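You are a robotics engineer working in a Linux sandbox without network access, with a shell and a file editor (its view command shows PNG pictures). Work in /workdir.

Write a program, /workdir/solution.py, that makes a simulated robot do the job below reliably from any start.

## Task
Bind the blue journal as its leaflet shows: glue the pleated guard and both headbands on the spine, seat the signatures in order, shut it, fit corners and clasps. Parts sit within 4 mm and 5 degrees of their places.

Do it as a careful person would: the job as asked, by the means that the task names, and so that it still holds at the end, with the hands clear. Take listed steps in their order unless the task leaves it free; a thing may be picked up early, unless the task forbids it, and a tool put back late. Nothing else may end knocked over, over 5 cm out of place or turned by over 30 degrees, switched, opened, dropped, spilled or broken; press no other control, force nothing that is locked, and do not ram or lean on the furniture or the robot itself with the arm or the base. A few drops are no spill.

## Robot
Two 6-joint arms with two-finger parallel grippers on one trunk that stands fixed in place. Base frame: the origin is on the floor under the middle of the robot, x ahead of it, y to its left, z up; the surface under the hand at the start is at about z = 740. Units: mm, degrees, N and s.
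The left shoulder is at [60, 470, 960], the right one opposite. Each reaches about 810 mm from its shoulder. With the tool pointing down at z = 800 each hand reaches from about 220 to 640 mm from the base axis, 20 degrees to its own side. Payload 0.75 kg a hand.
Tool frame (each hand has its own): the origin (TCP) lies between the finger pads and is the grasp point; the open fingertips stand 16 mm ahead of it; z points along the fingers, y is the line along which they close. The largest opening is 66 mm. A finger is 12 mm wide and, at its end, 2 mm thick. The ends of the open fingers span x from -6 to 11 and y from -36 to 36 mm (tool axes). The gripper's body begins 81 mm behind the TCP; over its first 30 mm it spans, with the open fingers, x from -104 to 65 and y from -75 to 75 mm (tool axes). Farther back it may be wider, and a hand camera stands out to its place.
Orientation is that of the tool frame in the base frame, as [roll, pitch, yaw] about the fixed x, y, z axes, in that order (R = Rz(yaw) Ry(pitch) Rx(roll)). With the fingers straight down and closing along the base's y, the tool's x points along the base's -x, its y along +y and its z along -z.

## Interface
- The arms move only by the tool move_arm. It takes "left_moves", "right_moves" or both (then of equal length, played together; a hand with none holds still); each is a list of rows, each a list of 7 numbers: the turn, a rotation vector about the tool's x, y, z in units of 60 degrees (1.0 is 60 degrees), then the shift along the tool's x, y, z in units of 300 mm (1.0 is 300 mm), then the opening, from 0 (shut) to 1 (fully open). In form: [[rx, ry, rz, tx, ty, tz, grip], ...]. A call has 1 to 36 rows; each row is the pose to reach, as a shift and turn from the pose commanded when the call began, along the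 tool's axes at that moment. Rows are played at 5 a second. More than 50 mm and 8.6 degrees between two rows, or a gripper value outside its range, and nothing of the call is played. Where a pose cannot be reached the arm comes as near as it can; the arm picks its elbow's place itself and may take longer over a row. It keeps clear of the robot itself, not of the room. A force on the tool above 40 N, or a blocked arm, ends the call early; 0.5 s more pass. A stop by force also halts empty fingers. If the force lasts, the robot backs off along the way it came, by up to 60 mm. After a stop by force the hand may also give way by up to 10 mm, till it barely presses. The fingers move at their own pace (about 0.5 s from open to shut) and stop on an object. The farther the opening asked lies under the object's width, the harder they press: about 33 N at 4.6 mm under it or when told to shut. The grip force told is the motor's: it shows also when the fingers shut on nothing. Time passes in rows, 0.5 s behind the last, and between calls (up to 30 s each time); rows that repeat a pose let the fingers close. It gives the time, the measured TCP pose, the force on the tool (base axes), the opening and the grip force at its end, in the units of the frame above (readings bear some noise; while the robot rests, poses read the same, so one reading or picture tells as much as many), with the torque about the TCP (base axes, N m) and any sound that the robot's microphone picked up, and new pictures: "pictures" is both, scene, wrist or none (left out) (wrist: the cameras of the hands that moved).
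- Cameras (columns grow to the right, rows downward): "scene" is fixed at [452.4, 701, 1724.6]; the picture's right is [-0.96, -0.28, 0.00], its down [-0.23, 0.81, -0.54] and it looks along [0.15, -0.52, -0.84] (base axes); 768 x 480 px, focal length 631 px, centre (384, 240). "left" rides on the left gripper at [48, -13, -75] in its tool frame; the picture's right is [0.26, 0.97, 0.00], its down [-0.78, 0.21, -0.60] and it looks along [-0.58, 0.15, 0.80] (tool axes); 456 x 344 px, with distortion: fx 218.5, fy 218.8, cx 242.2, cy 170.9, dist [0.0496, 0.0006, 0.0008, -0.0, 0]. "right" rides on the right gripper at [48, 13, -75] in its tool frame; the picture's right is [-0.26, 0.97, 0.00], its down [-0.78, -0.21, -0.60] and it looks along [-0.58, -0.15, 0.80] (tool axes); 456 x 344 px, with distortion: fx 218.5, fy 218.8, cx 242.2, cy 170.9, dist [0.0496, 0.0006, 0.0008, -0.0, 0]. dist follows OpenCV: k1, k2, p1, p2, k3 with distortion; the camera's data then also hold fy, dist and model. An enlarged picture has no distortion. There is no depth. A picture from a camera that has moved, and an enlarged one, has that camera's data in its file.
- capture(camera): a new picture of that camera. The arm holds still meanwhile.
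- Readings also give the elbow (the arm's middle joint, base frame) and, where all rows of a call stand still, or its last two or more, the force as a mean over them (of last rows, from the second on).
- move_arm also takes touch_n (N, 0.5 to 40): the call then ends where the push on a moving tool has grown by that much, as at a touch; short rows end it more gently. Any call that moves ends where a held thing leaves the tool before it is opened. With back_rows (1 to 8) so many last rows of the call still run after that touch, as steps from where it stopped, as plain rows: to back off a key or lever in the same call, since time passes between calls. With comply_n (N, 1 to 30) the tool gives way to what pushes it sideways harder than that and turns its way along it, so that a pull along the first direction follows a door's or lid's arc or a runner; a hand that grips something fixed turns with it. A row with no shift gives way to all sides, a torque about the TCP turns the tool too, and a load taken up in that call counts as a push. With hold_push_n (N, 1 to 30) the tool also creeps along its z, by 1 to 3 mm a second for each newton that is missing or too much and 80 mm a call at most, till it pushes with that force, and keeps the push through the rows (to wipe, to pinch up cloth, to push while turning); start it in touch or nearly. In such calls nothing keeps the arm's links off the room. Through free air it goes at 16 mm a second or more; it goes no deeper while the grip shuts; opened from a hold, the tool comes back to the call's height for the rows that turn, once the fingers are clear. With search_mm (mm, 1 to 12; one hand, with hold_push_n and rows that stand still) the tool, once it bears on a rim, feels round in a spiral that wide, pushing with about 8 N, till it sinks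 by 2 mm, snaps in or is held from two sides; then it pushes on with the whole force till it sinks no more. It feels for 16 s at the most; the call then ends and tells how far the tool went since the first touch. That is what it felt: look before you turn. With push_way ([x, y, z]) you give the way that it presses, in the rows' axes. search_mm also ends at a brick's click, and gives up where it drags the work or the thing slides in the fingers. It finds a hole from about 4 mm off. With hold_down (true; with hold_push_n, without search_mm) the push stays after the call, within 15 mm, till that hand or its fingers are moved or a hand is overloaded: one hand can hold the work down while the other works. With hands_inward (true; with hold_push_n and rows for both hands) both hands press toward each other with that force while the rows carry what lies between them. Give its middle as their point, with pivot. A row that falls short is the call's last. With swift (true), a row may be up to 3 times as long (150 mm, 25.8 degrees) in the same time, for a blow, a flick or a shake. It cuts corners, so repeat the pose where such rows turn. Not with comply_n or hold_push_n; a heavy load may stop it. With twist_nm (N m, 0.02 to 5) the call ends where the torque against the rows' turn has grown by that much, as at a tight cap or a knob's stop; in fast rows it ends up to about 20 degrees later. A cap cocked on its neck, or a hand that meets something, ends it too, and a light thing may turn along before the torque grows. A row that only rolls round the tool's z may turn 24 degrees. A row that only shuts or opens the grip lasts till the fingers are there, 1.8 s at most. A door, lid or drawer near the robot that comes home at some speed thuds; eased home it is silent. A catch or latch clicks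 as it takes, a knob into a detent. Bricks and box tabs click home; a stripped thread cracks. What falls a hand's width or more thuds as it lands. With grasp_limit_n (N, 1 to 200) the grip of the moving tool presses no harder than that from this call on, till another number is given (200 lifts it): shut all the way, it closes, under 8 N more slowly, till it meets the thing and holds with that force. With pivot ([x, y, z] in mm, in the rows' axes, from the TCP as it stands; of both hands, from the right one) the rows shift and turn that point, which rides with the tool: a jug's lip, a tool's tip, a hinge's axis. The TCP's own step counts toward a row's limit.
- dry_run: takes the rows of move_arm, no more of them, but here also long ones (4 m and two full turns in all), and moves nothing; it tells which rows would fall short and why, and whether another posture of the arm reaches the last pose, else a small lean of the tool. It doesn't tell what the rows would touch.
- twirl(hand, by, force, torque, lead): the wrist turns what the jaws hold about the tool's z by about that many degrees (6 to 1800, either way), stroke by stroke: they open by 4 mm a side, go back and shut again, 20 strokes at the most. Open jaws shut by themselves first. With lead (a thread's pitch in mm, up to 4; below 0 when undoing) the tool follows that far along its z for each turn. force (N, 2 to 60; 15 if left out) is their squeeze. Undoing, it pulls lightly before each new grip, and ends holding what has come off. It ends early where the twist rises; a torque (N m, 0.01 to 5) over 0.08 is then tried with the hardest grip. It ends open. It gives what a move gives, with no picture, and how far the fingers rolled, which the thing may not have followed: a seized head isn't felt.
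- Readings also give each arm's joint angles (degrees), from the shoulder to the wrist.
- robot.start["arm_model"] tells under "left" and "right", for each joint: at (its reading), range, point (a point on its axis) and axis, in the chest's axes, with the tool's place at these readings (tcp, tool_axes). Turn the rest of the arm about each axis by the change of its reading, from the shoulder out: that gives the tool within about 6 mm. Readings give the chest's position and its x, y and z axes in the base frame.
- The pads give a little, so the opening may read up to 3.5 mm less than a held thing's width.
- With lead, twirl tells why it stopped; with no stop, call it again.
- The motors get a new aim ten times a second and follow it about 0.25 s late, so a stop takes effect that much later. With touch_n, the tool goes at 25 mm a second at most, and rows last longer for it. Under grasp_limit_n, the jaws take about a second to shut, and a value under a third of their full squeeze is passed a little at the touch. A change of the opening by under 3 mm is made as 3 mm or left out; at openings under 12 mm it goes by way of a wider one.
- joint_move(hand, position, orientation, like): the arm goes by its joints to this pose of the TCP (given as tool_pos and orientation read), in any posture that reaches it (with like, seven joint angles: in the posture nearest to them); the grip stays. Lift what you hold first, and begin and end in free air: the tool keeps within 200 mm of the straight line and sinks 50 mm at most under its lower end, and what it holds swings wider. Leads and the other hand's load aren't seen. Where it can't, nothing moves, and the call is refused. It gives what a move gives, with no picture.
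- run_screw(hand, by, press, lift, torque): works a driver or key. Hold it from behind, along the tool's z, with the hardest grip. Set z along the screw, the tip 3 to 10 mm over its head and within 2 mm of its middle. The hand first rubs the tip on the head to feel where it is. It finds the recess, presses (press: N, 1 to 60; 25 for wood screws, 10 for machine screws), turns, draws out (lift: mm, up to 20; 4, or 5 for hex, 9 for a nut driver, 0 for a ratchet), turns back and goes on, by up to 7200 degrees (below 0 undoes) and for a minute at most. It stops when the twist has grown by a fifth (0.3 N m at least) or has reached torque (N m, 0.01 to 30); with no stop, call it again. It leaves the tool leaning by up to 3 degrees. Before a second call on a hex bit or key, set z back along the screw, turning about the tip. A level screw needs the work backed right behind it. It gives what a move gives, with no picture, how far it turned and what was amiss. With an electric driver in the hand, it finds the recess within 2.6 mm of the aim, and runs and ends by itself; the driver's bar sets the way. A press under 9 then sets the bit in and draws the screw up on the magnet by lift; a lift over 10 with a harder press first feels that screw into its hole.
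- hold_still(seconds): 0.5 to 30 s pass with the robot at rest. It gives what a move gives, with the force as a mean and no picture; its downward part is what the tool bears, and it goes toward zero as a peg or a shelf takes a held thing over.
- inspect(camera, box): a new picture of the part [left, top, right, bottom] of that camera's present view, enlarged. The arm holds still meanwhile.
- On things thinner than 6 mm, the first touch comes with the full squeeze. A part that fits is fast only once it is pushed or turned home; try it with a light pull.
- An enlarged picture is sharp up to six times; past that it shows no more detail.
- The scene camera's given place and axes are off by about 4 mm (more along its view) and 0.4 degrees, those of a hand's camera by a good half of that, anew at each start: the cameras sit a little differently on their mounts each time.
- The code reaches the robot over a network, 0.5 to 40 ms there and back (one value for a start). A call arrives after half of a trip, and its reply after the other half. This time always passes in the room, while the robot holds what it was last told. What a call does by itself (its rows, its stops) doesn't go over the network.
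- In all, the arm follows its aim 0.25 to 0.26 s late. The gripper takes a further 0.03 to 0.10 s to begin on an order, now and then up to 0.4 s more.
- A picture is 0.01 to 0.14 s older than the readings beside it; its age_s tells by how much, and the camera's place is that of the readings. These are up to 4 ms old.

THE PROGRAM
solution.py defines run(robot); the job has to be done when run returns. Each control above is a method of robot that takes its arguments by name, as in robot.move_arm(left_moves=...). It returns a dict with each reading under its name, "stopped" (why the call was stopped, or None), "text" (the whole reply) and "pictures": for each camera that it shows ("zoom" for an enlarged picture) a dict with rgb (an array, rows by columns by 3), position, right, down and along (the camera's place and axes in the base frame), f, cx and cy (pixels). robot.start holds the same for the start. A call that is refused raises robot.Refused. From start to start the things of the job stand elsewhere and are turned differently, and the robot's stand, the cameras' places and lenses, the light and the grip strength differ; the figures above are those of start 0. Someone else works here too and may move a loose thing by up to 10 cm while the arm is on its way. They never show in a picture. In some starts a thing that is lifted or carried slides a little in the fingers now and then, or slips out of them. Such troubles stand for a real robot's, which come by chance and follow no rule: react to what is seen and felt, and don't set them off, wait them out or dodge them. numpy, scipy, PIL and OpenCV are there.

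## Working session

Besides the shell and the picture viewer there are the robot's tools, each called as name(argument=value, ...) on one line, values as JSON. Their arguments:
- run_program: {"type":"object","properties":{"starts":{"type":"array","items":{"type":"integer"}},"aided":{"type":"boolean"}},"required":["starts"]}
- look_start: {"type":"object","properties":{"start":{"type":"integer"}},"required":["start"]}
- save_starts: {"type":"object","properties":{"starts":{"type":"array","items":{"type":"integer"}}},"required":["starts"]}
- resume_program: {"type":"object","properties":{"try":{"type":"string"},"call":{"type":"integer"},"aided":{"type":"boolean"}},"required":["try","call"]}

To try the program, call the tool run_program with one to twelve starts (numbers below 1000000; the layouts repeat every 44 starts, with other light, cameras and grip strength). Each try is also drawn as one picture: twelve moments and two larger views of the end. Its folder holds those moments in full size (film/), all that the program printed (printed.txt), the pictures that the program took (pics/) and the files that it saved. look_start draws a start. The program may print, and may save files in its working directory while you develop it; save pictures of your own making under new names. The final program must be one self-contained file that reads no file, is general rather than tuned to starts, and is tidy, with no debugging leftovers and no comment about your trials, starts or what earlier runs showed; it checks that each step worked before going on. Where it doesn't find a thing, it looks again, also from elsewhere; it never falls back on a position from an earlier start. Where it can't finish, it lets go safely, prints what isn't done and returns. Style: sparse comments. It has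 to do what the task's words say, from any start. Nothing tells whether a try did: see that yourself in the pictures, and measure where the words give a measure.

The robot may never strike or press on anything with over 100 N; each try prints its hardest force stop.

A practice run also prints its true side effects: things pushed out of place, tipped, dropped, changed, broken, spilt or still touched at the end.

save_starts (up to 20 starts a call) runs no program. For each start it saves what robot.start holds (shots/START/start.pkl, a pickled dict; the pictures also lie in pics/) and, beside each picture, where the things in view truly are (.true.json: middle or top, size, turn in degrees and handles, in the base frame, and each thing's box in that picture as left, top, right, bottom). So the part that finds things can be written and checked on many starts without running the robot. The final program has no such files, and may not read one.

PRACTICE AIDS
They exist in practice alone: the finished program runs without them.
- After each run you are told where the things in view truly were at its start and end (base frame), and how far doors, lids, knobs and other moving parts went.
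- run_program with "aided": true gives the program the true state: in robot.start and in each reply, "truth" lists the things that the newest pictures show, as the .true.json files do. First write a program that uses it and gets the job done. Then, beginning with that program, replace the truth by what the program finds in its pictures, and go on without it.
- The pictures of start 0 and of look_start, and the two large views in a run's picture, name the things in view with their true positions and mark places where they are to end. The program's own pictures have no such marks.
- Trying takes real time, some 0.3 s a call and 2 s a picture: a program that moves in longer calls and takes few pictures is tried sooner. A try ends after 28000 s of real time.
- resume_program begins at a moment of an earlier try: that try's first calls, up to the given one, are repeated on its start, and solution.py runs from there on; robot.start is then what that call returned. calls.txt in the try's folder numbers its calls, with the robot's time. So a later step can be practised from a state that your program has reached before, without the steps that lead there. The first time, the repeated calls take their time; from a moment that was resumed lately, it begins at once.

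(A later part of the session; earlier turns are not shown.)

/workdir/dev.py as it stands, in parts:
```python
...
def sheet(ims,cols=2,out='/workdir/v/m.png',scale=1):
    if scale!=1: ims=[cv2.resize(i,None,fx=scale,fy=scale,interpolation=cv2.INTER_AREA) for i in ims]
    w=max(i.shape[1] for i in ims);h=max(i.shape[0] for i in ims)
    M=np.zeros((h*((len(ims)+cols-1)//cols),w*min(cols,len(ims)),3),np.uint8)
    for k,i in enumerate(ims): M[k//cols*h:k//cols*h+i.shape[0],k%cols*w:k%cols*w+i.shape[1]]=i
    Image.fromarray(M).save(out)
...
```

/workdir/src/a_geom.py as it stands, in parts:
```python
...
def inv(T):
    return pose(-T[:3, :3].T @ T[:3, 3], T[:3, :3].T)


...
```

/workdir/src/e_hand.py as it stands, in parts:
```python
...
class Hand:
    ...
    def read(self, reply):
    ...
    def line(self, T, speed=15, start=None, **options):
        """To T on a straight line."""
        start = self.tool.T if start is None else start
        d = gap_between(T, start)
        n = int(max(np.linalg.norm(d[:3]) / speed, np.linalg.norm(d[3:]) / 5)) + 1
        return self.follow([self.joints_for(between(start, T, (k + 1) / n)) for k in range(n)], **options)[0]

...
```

```bash
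cd /workdir && cat src/c_models.py src/d_kin.py src/e_hand.py dbg.py dev.py mont.py
```

```text
# ---------------------------------------------------------------- the parts (mm)

def box(x, y, z):
    return np.array([(a, b, c) for a in span(x) for b in span(y) for c in span(z)], float)


def span(a):
    return (-a, a) if np.isscalar(a) else a


def prism(profile, axis, ends):
    return np.array([np.insert(np.array(p, float), axis, e) for p in profile for e in span(ends)])


def board_shape(label):
    """The hinge is the x axis; the open board lies along +y with its inner face at z = 0."""
    solids = [(box(85, (0, 112), (-4, 0)), 'navy'), (box(80.3, (3, 107.5), (0, 0.1)), 'cream')]
    solids += [(box((x - 11, x + 11), (90.5, 112.3), (-4.3, 0.3)), 'brown') for x in (-32, 32)]
    if label:
        solids.append((box(33.2, (25.1, 75), (0.1, 0.2)), 'green', 0.5))
    return Shape(solids, 1)


SPINE = Shape([(box(85, 23, (-4, 0)), 'navy'), (box(83.4, 21.1, (0, 0.1)), 'lining')], 1)
FRONT, BACK = board_shape(True), board_shape(False)
FINGERS = [Shape([(box(6, (0, 2), (0, 16)) * [1, way, 1], 'black')]) for way in (1, -1)]


# ---------------------------------------------------------------- arm kinematics

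UPPER, CRANK, FORE, REACH = 305.8, 11.22, 300.0, 199.7
SIDE = {'left': 1, 'right': -1}


def shoulder(side):
    return np.array([60.0, 470.0 * side, 960.0])


def forward(side, q):
    """The tool's pose, and its nudge per degree of each of the six joints."""
    s = shoulder(side)
    waist = rot(-side * q[0] * Z)
    elbow = s + waist @ rot((q[1] + CRANK) * Y)[:, 2] * UPPER
    fore = waist @ rot((q[1] + q[2]) * Y)
    wrist = elbow + fore[:, 2] * FORE
    rolled = fore @ rot(-side * q[3] * Z)
    R = rolled @ rot(q[4] * Y) @ rot(-side * q[5] * Z)
    p = wrist + R[:, 2] * REACH
    axes = np.array([-side * Z, waist[:, 1], waist[:, 1], -side * fore[:, 2], rolled[:, 1], -side * R[:, 2]])
    arms = np.radians(p - np.array([s, s, elbow, wrist, wrist, wrist]))
    return pose(p, R), np.c_[np.cross(axes, arms), axes].T


def stretch(side, T):
    return np.linalg.norm(T[:3, 3] - T[:3, 2] * REACH - shoulder(side))


def inverse(side, T):
    d = T[:3, 3] - T[:3, 2] * REACH - shoulder(side)
    r = min(np.linalg.norm(d), UPPER + FORE - 0.01)
    around, fall = np.degrees([np.arctan2(d[1], d[0]), np.arccos(d[2] / np.linalg.norm(d))])
    a, b = np.degrees(np.arccos([(UPPER ** 2 + r * r - FORE ** 2) / (2 * UPPER * r),
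                                 (FORE ** 2 + r * r - UPPER ** 2) / (2 * FORE * r)]))
    M = (rot(around * Z) @ rot((fall + b) * Y)).T @ T[:3, :3]
    roll, bend, spin = np.degrees([np.arctan2(M[1, 2], M[0, 2]), np.arccos(np.clip(M[2, 2], -1, 1)),
                                   np.arctan2(M[2, 1], -M[2, 0])])
    return np.array([-side * around, fall - a - CRANK, a + b + CRANK, -side * roll, bend, -side * spin])


# ---------------------------------------------------------------- one arm with its camera

HUB = np.array([450.0, 0.0, 800.0])
DRIFT = spread(0.8, 0.2)
SAG = np.array([0, -0.95, -0.45, 0, 0, 0])
FRICTION = np.array([0.13, 0.6, 0.36, 0.18, 0.17, 0.18])
STIFFNESS = np.radians([43, 265, 227, 10, 37, 10])
LOWEST, HIGHEST = np.array([-170, -90, 5, -165, 12, -170]), np.array([170, 68, 170, 165, 122, 170])


class Trouble(Exception):
    pass


def picture_pose(picture):
    axes = np.array([picture['right'], picture['down'], picture['along']]).T
    return pose(picture['position'], Rotation.from_matrix(axes).as_matrix())


def between(A, B, t):
    return nudge(A, t * gap_between(B, A))


class Hand:
    """Keeps the tool's true pose from the motor readings and a running calibration."""

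    def __init__(self, robot, name):
        self.robot, self.name, self.side = robot, name, SIDE[name]
        self.tool = Frame()
        self.camera = Frame(parent=self.tool)
        self.fingers = [Body('finger', shape, parent=self.tool) for shape in FINGERS]
        # Joint offsets, error of the base, and what neither explains.
        self.state = np.zeros(18)
        self.cov = np.zeros((18, 18))
        self.cov[:6, :6] = np.diag(np.square([2.0, 1.0, 1.0, 4.0, 2.0, 3.0]))
        self.cov[6:12, 6:12], self.cov[12:, 12:] = spread(7, 0.5), DRIFT
        self.lag = np.array([SAG - FRICTION, SAG + FRICTION])
        self.q, self.grip, self.aim, self.held = None, 1.0, None, None
        self.read(robot.start)
        self.camera.local = inv(self.told) @ picture_pose(robot.start['pictures'][name])

    def read(self, reply):
        get = lambda key: np.array(reply[f'{self.name}_{key}'], float)
        self.reply, self.force, self.gap = reply, get('force'), float(get('finger_gap'))
        self.told = pose(get('tool_pos'), Rotation.from_euler('xyz', get('orientation'), degrees=True).as_matrix())
        q = np.delete(get('joint angles'), 2)
        T, J = forward(self.side, q)
        q = q + np.linalg.solve(J.T @ J + np.eye(6), J.T @ gap_between(self.told, T))
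        if self.q is not None:
            moved = np.abs(q - self.q).max()
            keep = np.exp(-moved / 25 - 0.03 * (moved > 0.08))
            self.state[12:] *= keep
            self.cov[12:] *= keep
            self.cov[:, 12:] *= keep
            self.cov[12:, 12:] += (1 - keep ** 2) * DRIFT
        self.q = q
        self.tool.T = self.true_pose(q)
        for finger, way in zip(self.fingers, (1, -1)):
            finger.local = pose(way * self.gap / 2 * Y)

    def base(self):
        return nudge(pose(HUB), self.state[6:12]) @ pose(-HUB)

    def true_pose(self, q):
        return nudge(self.base() @ forward(self.side, q + self.state[:6])[0], self.state[12:])

    def joints_for(self, T):
        return inverse(self.side, inv(self.base()) @ nudge(T, -self.state[12:])) - self.state[:6]

    def ease(self, T):
        """How far a pose is from the ends of the arm's reach, in mm or degrees; below 0 it can't be reached."""
        q = self.joints_for(T)
        return min(598 - stretch(self.side, inv(self.base()) @ T), 2 * (q - LOWEST).min(), 2 * (HIGHEST - q).min())

    def sensitivity(self):
        return np.hstack([forward(self.side, self.q + self.state[:6])[1], carry(self.tool.p - HUB), np.eye(6)])

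    def prior(self):
        H = self.sensitivity()
        return self.true_pose(self.q), H @ self.cov @ H.T

    def learn(self, T, cov):
        """Takes over a pose of the tool that was fitted from self.prior()."""
        H, before = self.sensitivity(), self.prior()[1]
        gain = self.cov @ H.T @ np.linalg.inv(before)
        for _ in range(3):
            self.state += gain @ gap_between(T, self.true_pose(self.q))
        self.cov = self.cov - gain @ (before - cov) @ gain.T
        self.tool.T = self.true_pose(self.q)

    def anchor(self):
        """Makes the commanded pose a known one; only in free air."""
        self.order = self.q + self.lag.mean(0)
        self.aim = forward(self.side, self.order)[0]
        angles = Rotation.from_matrix(self.aim[:3, :3]).as_euler('xyz', degrees=True)
        self.read(self.robot.joint_move(hand=self.name, position=self.aim[:3, 3].tolist(), orientation=angles.tolist(),
                                        like=np.insert(self.order, 2, 0).tolist()))

    def play(self, orders, **options):
        """Sends joint commands as rows; False if the robot ended the call early."""
        if self.aim is None:
            self.anchor()
        poses, last = [], self.order
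        for order in orders:
            d = gap_between(forward(self.side, order)[0], forward(self.side, last)[0])
            n = int(max(np.linalg.norm(d[:3]) / 42, np.linalg.norm(d[3:]) / 7.5, np.abs(order - last).max() / 9)) + 1
            poses += [forward(self.side, last + (order - last) * (k + 1) / n)[0] for k in range(n)]
            last = order
        for part in np.array_split(np.array(poses), (len(poses) + 21) // 22):
            steps = inv(self.aim) @ part
            rows = [[*(rotvec(D[:3, :3]) / 60).tolist(), *(D[:3, 3] / 300).tolist(), float(self.grip)] for D in steps]
            self.read(self.robot.move_arm(**{self.name + '_moves': rows}, **options))
            self.aim, self.order = part[-1], last
            if self.reply['stopped'] or 'out of reach' in self.reply['text']:
                self.order = self.q + self.lag.mean(0)
                self.aim = forward(self.side, self.order)[0]
                return False
        return True

    def follow(self, path, rest=0, **options):
        """Goes through joint angles, leading each joint by what its friction holds back."""
        if self.aim is None:
            self.anchor()
        start = last = self.q
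        lead, orders = self.order - self.q, []
        for q in path:
            going = np.abs(q - last) > 0.025
            lead = np.where(going, np.where(q > last, self.lag[1], self.lag[0]), lead)
            last = np.where(going, q, last)
            orders.append(last + lead)
        done = self.play(orders + orders[-1:] * rest, **options)
        return done, last - start

    def settle(self, T, point=None, within=0.4, tries=7):
        """Brings the tool to T in free air, judged at a point given in the tool's frame."""
        point = np.zeros(3) if point is None else point
        goal = self.joints_for(T)
        for _ in range(tries):
            d = gap_between(T @ pose(point), self.tool.T @ pose(point))
            if np.linalg.norm(d[:3]) < within and np.linalg.norm(d[3:]) < max(within, 0.5):
                return True
            before = self.q
            wanted = goal - before
            if not self.follow([goal], rest=1)[0]:
                return False
            for j in np.flatnonzero(np.abs(wanted) > 0.025):
                way = int(wanted[j] > 0)
                if (self.q[j] - before[j]) * np.sign(wanted[j]) > 0.04:
                    self.lag[way, j] = self.order[j] - self.q[j]
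                elif abs(wanted[j]) > 0.04:
                    self.lag[way, j] += np.sign(wanted[j]) * (min(abs(wanted[j]), 0.4) + 0.15 * FRICTION[j])
            self.lag = np.clip(self.lag, SAG - FRICTION - 1.5, SAG + FRICTION + 1.5)
        return False

    def swing(self, T, speed=30):
        """To T by the joints."""
        goal, d = self.joints_for(T), gap_between(T, self.tool.T)
        n = int(max(np.linalg.norm(d[:3]) / speed, np.abs(goal - self.q).max() / 6)) + 2
        t = np.linspace(0, 1, n + 1)[1:]
        return self.follow(self.q + np.outer(0.5 * t + 0.5 * t * t * (3 - 2 * t), goal - self.q), rest=1)[0]

    def line(self, T, speed=15, start=None, **options):
        """To T on a straight line."""
        start = self.tool.T if start is None else start
        d = gap_between(T, start)
        n = int(max(np.linalg.norm(d[:3]) / speed, np.linalg.norm(d[3:]) / 5)) + 1
        return self.follow([self.joints_for(between(start, T, (k + 1) / n)) for k in range(n)], **options)[0]

    def jaws(self, gap, **options):
        self.grip = float(np.clip(gap / 66, 0, 1))
        if self.aim is None:
            self.anchor()
        return self.play([self.order] * 2, **options)

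    def picture(self, points=None, margin=8):
        """An enlarged view that holds the points, or the whole view."""
        given = self.robot.start['pictures'][self.name]
        return zoomed(self.robot, self.name, given, self.camera, points, margin)


def zoomed(robot, name, given, camera, points, margin):
    size = np.array(given['rgb'].shape[1::-1], float)
    middle, half = size / 2, size / 2
    if points is not None:
        v = apply(inv(camera.T), points)
        uv = np.array([given['cx'], given['cy']]) + given['f'] * v[:, :2] / np.maximum(v[:, 2:], 20)
        low, high = np.clip(uv.min(0) - margin, 0, size), np.clip(uv.max(0) + margin, 0, size)
        half = size / 2 * np.clip(((high - low) / size).max(), 1 / 6, 1)
        middle = np.clip((low + high) / 2, half, size - half)
    box_ = [int(round(a)) for a in (*(middle - half), *(middle + half))]
    return View(robot.inspect(camera=name, box=box_)['pictures']['zoom'], camera)


import pickle, time
from PIL import Image
np.set_printoptions(precision=2,suppress=True,linewidth=170)
LOG=[]
def keep(name,v,hand=None,**k):
    LOG.append(dict(name=name,pic=dict(rgb=v.rgb,f=v.f,cx=v.centre[0]+.5,cy=v.centre[1]+.5),cam=v.camera.T.copy(),tool=hand and hand.tool.T.copy(),gap=hand and hand.gap,q=hand and hand.q,hand=hand and hand.name,**k))
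def dump(): pickle.dump(LOG,open('log.pkl','wb'))
def caseW(c):
    sp=Body('spine',SPINE,pose(c));return [sp,Body('f',FRONT,sp.T@pose([0,23,0]),sp),Body('b',BACK,sp.T@pose([0,-23,0],rot(180*Z)),sp)]
def truecase(robot):
    T={t['name']:t for t in robot.start['truth']}
    return np.array(T['case back board']['pivot'])+[0,23,0] if 'case back board' in T else np.array(T['case front board']['pivot'])-[0,23,0]
def localise(h,W,world=None,tag=''):
    world=world or W
    v=h.picture();T0,cov=h.prior();best=None
    for k in range(3):
        h.tool.T=T0
        if k or np.trace(cov[:3,:3])>9:
            search([v],W,world,h.tool,cov*(1+k),tries=3000);search([v],W,world,h.tool,spread(2,.7))
        f=refine([v],W,world,{h.tool:(T0,cov)})
        if best is None or f.share()[0]>best[0]: best=(f.share()[0],h.tool.T,f.cov[h.tool])
        if best[0]>.7: break
    print('loc',tag,h.name,round(best[0],2),gap_between(best[1],T0))
    if best[0]>.5: h.learn(best[1],best[2])
    else: h.tool.T=T0
    keep('loc'+tag,v,h);return v
def aimed(h,target,dist,yaw,lean=0,up=12):
    R=rot(yaw*Z)@rot(-lean*Y)@DOWN
    d=h.camera.local[:3,:3]@unit(np.array([0,-np.tan(np.radians(up)),1]))
    return pose(np.array(target)-R@(h.camera.local[:3,3]+d*dist),R)
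import glob,pickle,time,json,sys
for f in sorted(glob.glob('/workdir/src/[a-y]_*.py')): exec(compile(open(f).read(),f,'exec'))
from PIL import Image
np.set_printoptions(precision=2,suppress=True,linewidth=170)
def campose(p): return pose(p['position'],Rotation.from_matrix(np.array([p['right'],p['down'],p['along']]).T).as_matrix())
def draw(view,bodies,world=None,S=2,fit=None):
    im=cv2.resize(view.rgb,None,fx=S,fy=S,interpolation=cv2.INTER_CUBIC)
    for e in outline([view],bodies,world or bodies,most=600):
        e.measure(4);t=e.match(1.0)[1]
        for (u,v),w in zip(e.uv,t): cv2.circle(im,(int(((u+.5)*S-.5)*16),int(((v+.5)*S-.5)*16)),14,(0,255,0) if w>.5 else (255,0,255),-1,cv2.LINE_AA,4)
    return im
def sheet(ims,cols=2,out='/workdir/v/m.png',scale=1):
    if scale!=1: ims=[cv2.resize(i,None,fx=scale,fy=scale,interpolation=cv2.INTER_AREA) for i in ims]
    w=max(i.shape[1] for i in ims);h=max(i.shape[0] for i in ims)
    M=np.zeros((h*((len(ims)+cols-1)//cols),w*min(cols,len(ims)),3),np.uint8)
    for k,i in enumerate(ims): M[k//cols*h:k//cols*h+i.shape[0],k%cols*w:k%cols*w+i.shape[1]]=i
    Image.fromarray(M).save(out)
def toolpose(r,h): return pose(r[h+'_tool_pos'],Rotation.from_euler('xyz',r[h+'_orientation'],degrees=True).as_matrix())
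import sys,glob
from PIL import Image
def mont(fs,out='v/m.png',cols=2,scale=1):
    ims=[Image.open(f).convert('RGB') for f in fs]
    if scale!=1: ims=[i.resize((int(i.width*scale),int(i.height*scale)),Image.LANCZOS) for i in ims]
    w=max(i.width for i in ims);h=max(i.height for i in ims)
    M=Image.new('RGB',(w*min(cols,len(ims)),h*((len(ims)+cols-1)//cols)))
    for k,i in enumerate(ims): M.paste(i,((k%cols)*w,(k//cols)*h))
    M.save(out)
if __name__=='__main__':
    cols=int(sys.argv[1]);sc=float(sys.argv[2]);mont(sys.argv[3:],cols=cols,scale=sc)
```

View /workdir/start0/pics/000_scene.png

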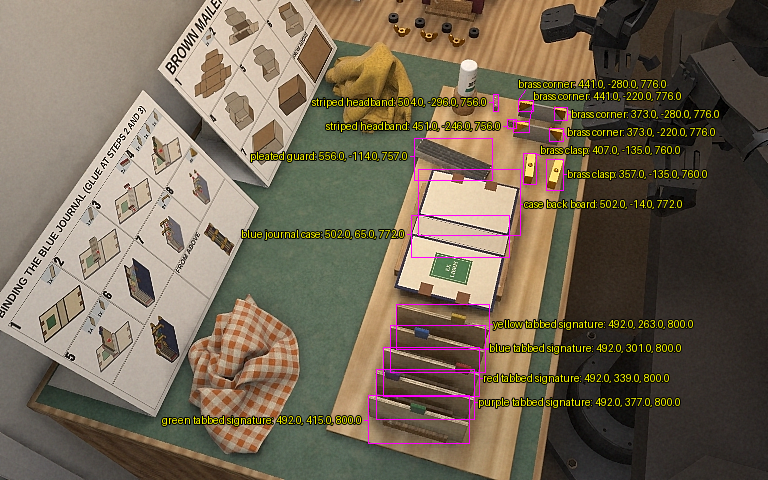

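View /workdir/v/leaf.png

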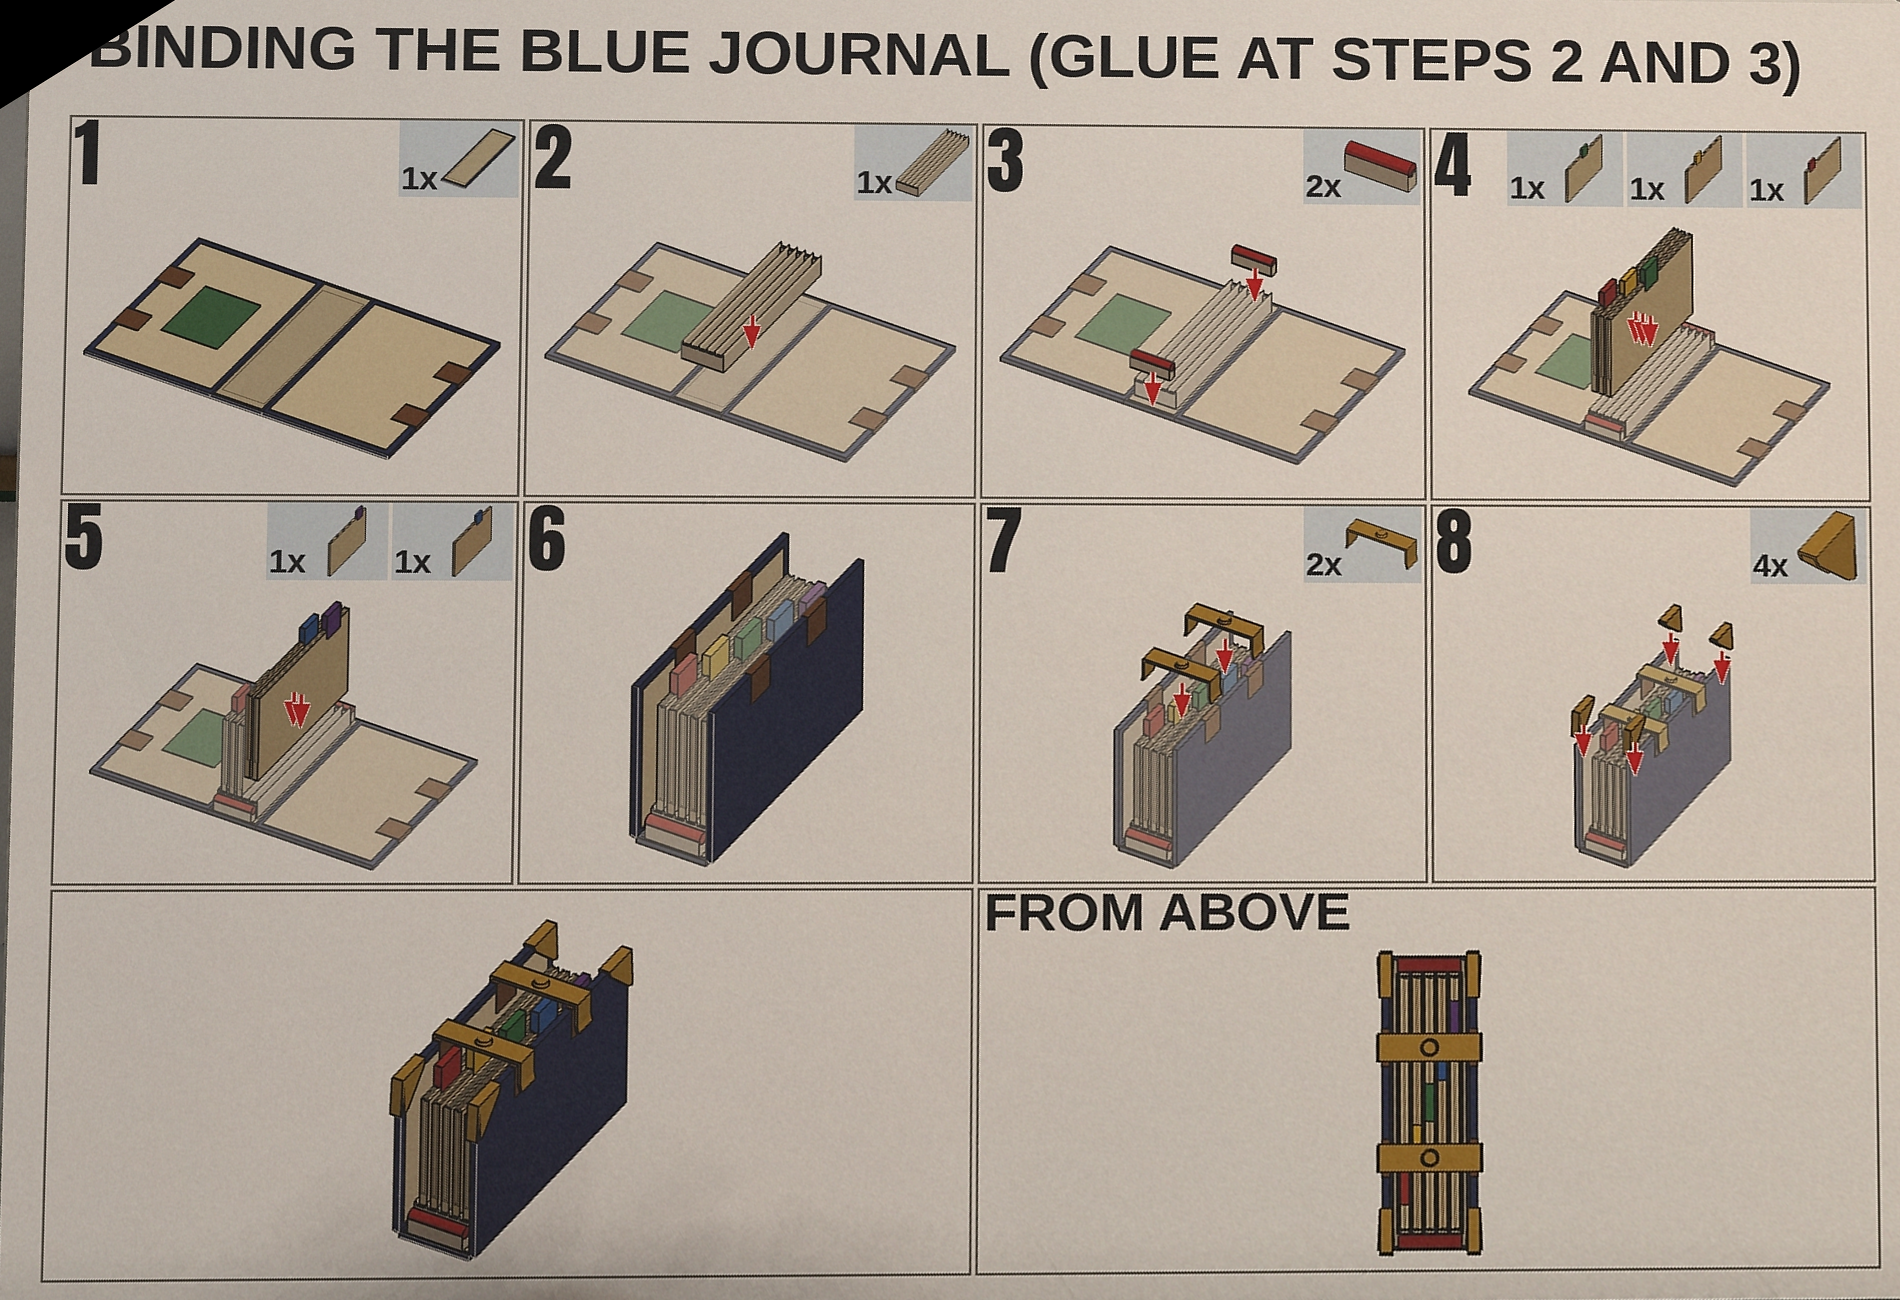

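```bash
cd /workdir && python3 -c "
import json
for t in json.load(open('shots/0/pics/000_scene.true.json')) if True else []: print(t)
" 2>/dev/null || ls shots/0 shots/0/pics; cat e.py; cat runs/008_start0/calls.txt | head -5
```

```text
time_s
things
def run(robot):
    h=Hand(robot,'left');out=[]
    h.swing(pose([480,90,900],rot(-25*Y)@DOWN));h.play([h.order]*3)
    o0=h.order.copy();q0=h.q.copy();print(o0,q0)
    def step(tag,o,n=1):
        h.play([o]*n);out.append((tag,h.order.copy(),h.q.copy(),h.force.copy(),h.reply['clock']))
    for tag,mask,inc,n in(('sh',[0,1,0,0,0,0],.12,16),('el',[0,0,1,0,0,0],.1,12),('rest',[1,0,0,1,1,1],.06,9)):
        o=o0.copy()
        for s in [1]*n+[-1]*2*n+[1]*n:
            o=o+np.array(mask)*inc*s;step(tag,o)
    for k in range(5): step('wait',o0,5)
    rng=np.random.default_rng(0)
    for k in range(12):
        o=o0+rng.normal(size=6)*1.0
        h.play([o]);
        A=np.array([.3,1.4,.8,.4,.4,.4])
        h.play([o+A*(1-i/8)*(-1)**i for i in range(8) for _ in range(2)]+[o]);out.append(('dither',o,h.q.copy(),h.force.copy(),h.reply['clock']))
    pickle.dump(out,open('steps.pkl','wb'))
1 0.8 s joint_move
2 3.7 s move_arm
3 4.8 s move_arm
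4 5.5 s move_arm
5 6.2 s move_arm
```

```bash
cd /workdir && python3 -c "
exec(open('dev.py').read())
L=pickle.load(open('fing.pkl','rb'))
for i,l in enumerate(L): print(i,l['name'],l['hand'],l['gap'],round(l['pic']['f']),l.get('ogap'),end=' | ')
sheet([l['pic']['rgb'] for l in L[:16]],4)
"
```

```text
0 loc left 66.0 227 None | 1 loc left 66.0 227 None | 2 loc left 66.0 227 None | 3 loc left 66.0 227 None | 4 loc left 66.0 227 None | 5 loc left 66.0 227 None | 6 loc left 66.0 227 None | 7 loc left 66.0 227 None | 8 loc left 66.0 227 None | 9 loc left 66.0 227 None | 10 loc left 66.0 227 None | 11 loc left 66.0 227 None | 12 own66 left 66.0 227 None | 13 tip66 left 66.0 718 None | 14 tip66 left 66.0 675 None | 15 own45 left 45.0 227 None | 16 tip45 left 45.0 711 None | 17 tip45 left 45.0 679 None | 18 own25 left 25.0 227 None | 19 tip25 left 25.0 698 None | 20 tip25 left 25.0 684 None | 21 own9 left 8.0 227 None | 22 tip9 left 8.0 691 None | 23 own0 left 0.0 227 None | 24 tip0 left 0.0 686 None | 25 loc right 66.0 227 None | 26 loc right 66.0 227 None | 27 loc right 66.0 227 None | 28 loc right 66.0 227 None | 29 loc right 66.0 227 None | 30 loc right 66.0 227 None | 31 loc right 66.0 227 None | 32 loc right 66.0 227 None | 33 loc right 66.0 227 None | 34 loc right 66.0 227 None | 35 loc right 66.0 227 None | 36 loc right 66.0 227 None | 37 own66 right 66.0 227 None | 38 tip66 right 66.0 676 None | 39 tip66 right 66.0 711 None | 40 own45 right 45.0 227 None | 41 tip45 right 45.0 681 None | 42 tip45 right 45.0 707 None | 43 own25 right 25.0 227 None | 44 tip25 right 25.0 684 None | 45 tip25 right 25.0 703 None | 46 own9 right 8.0 227 None | 47 tip9 right 8.0 687 None | 48 own0 right 0.0 227 None | 49 tip0 right 0.0 691 None | 50 loc left 65.5 227 None | 51 other left 65.5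 538 65.7 | 52 other left 65.5 555 65.7 | 53 other left 65.5 511 65.7 | 54 other left 65.5 541 19.8 | 55 other left 65.5 555 19.8 | 56 other left 65.5 519 19.8 | 
```

```bash
cd /workdir && python3 -c "
import json
for t in json.load(open('shots/0/pics/000_scene.true.json'))['things']: print(json.dumps(t))
"; python3 -c "
exec(open('dev.py').read())
L=pickle.load(open('fing.pkl','rb'))
sheet([L[i]['pic']['rgb'] for i in (12,13,14,15,16,17,18,19,20,21,22,24,51,52,53,54)],4)
"
```

```text
{"name": "pleated guard", "centre": [556.0, -114.0, 757.0], "size": [38.0, 151.0, 19.0], "yaw": -103.0, "tilt": 0, "foot_top_z": [748.0, 767.0], "box": [414, 138, 492, 180]}
{"name": "striped headband", "centre": [451.0, -246.0, 756.0], "size": [36.0, 8.0, 16.0], "yaw": 173.0, "tilt": 0, "foot_top_z": [748.0, 763.0], "box": [507, 119, 516, 128]}
{"name": "striped headband", "centre": [504.0, -296.0, 756.0], "size": [36.0, 8.0, 16.0], "yaw": 102.0, "tilt": 0, "foot_top_z": [748.0, 763.0], "box": [493, 94, 498, 111]}
{"name": "red tabbed signature", "centre": [492.0, 339.0, 800.0], "size": [5.0, 146.0, 105.0], "yaw": -90.0, "tilt": 0, "foot_top_z": [748.0, 853.0], "box": [383, 347, 479, 396]}
{"name": "yellow tabbed signature", "centre": [492.0, 263.0, 800.0], "size": [5.0, 146.0, 105.0], "yaw": -90.0, "tilt": 0, "foot_top_z": [748.0, 853.0], "box": [396, 304, 489, 349]}
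{"name": "green tabbed signature", "centre": [492.0, 415.0, 800.0], "size": [5.0, 146.0, 105.0], "yaw": -90.0, "tilt": 0, "foot_top_z": [748.0, 853.0], "box": [368, 395, 469, 443]}
{"name": "blue tabbed signature", "centre": [492.0, 301.0, 800.0], "size": [5.0, 146.0, 105.0], "yaw": -90.0, "tilt": 0, "foot_top_z": [748.0, 853.0], "box": [390, 325, 485, 372]}
{"name": "purple tabbed signature", "centre": [492.0, 377.0, 800.0], "size": [5.0, 146.0, 105.0], "yaw": -90.0, "tilt": 0, "foot_top_z": [748.0, 853.0], "box": [376, 369, 474, 419]}
{"name": "brass corner", "centre": [441.0, -220.0, 776.0], "size": [9.0, 27.0, 26.0], "yaw": -90.0, "tilt": 0, "foot_top_z": [763.0, 789.0], "box": [513, 121, 529, 132]}
{"name": "brass corner", "centre": [373.0, -220.0, 776.0], "size": [9.0, 27.0, 26.0], "yaw": 90.0, "tilt": 0, "foot_top_z": [763.0, 789.0], "box": [549, 128, 563, 141]}
{"name": "brass corner", "centre": [441.0, -280.0, 776.0], "size": [9.0, 27.0, 26.0], "yaw": -90.0, "tilt": 0, "foot_top_z": [763.0, 789.0], "box": [518, 100, 533, 111]}
{"name": "brass corner", "centre": [373.0, -280.0, 776.0], "size": [9.0, 27.0, 26.0], "yaw": 90.0, "tilt": 0, "foot_top_z": [763.0, 789.0], "box": [554, 107, 567, 120]}
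{"name": "brass clasp", "centre": [407.0, -135.0, 760.0], "size": [60.0, 16.0, 24.0], "yaw": -86.0, "tilt": 0, "foot_top_z": [748.0, 772.0], "box": [523, 153, 536, 184]}
{"name": "brass clasp", "centre": [357.0, -135.0, 760.0], "size": [60.0, 16.0, 24.0], "yaw": -95.0, "tilt": 0, "foot_top_z": [748.0, 772.0], "box": [546, 159, 563, 190]}
{"name": "case back board", "centre": [502.0, -14.0, 772.0], "handles": [[502.0, -66.0, 772.0]], "moves": "turns", "axis": [-1.0, 0.0, 0.0], "pivot": [502.0, 42.0, 774.0], "now": -0.0, "shut_open": [90.0, 0.0], "box": [418, 169, 520, 235]}
{"name": "blue journal case", "centre": [502.0, 65.0, 772.0], "size": [46.0, 170.0, 4.0], "yaw": -90.0, "tilt": 0, "foot_top_z": [770.0, 774.0], "box": [411, 215, 509, 257]}
```

View /workdir/v/m.png

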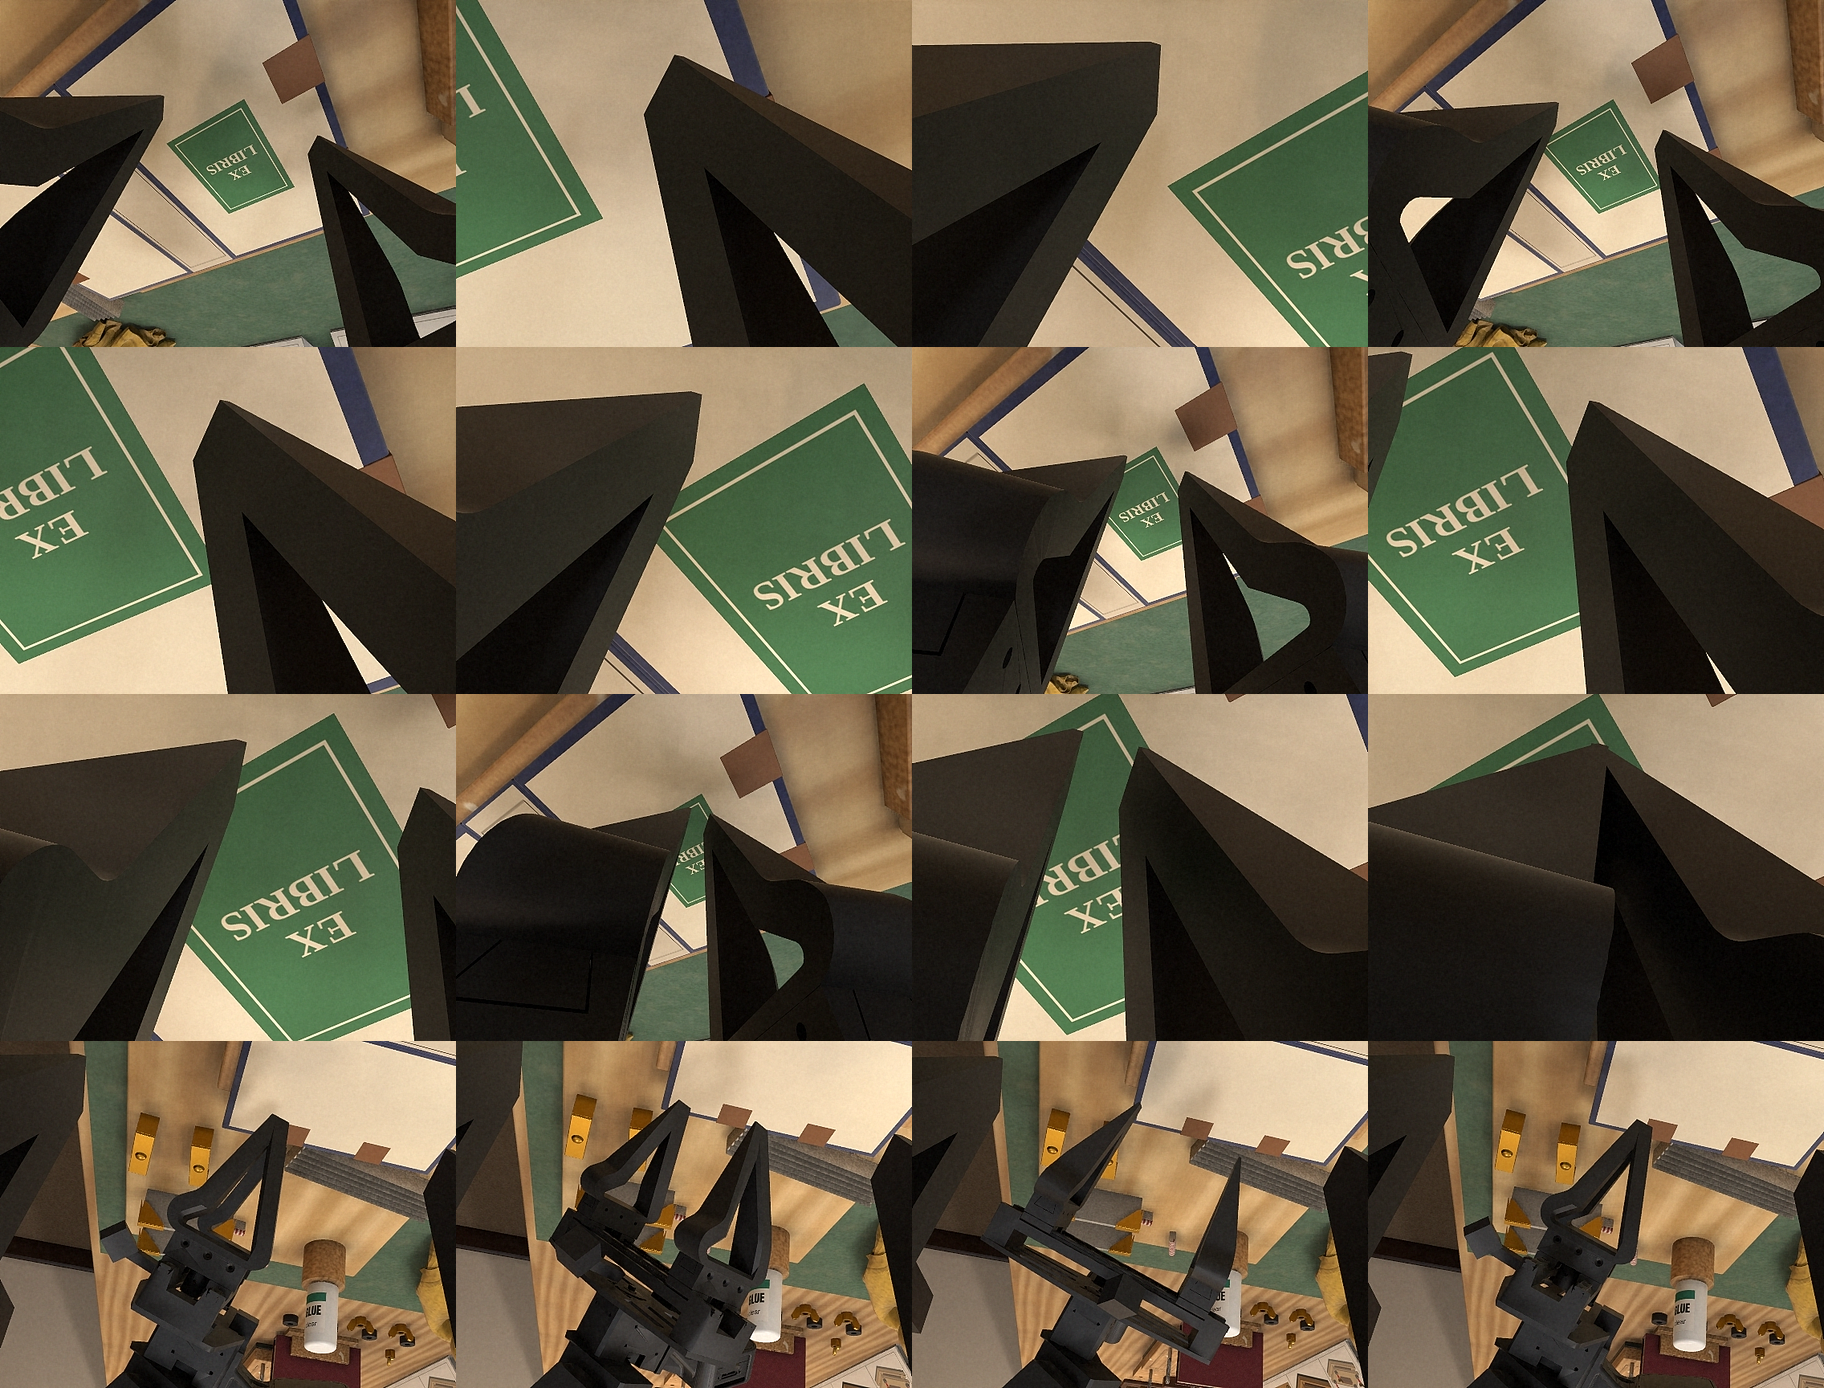

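```bash
cd /workdir && python3 -c "
exec(open('dev.py').read())
L=pickle.load(open('fing.pkl','rb'))
ims=[]
for i in (12,15,18,21):
    im=(255*(L[i]['pic']['rgb']/255.)**0.5).astype(np.uint8)
    im=cv2.resize(im,None,fx=2,fy=2,interpolation=cv2.INTER_CUBIC)
    for x in range(0,456,50): cv2.line(im,(2*x,0),(2*x,8),(255,0,0)); cv2.putText(im,str(x),(2*x,20),0,.4,(0,0,255))
    for y in range(0,344,50): cv2.line(im,(0,2*y),(8,2*y),(255,0,0)); cv2.putText(im,str(y),(10,2*y),0,.4,(0,0,255))
    ims.append(im)
sheet(ims,2)
print(inv(L[12]['tool'])@L[12]['cam'],L[12]['pic']['cx'],L[12]['pic']['cy'],L[12]['pic']['f'])
"
```

```text
[[  0.25  -0.77  -0.58  48.35]
 [  0.97   0.2    0.15 -13.25]
 [  0.    -0.6    0.8  -73.79]
 [  0.     0.     0.     1.  ]] 239.5 172.6 227.1
```

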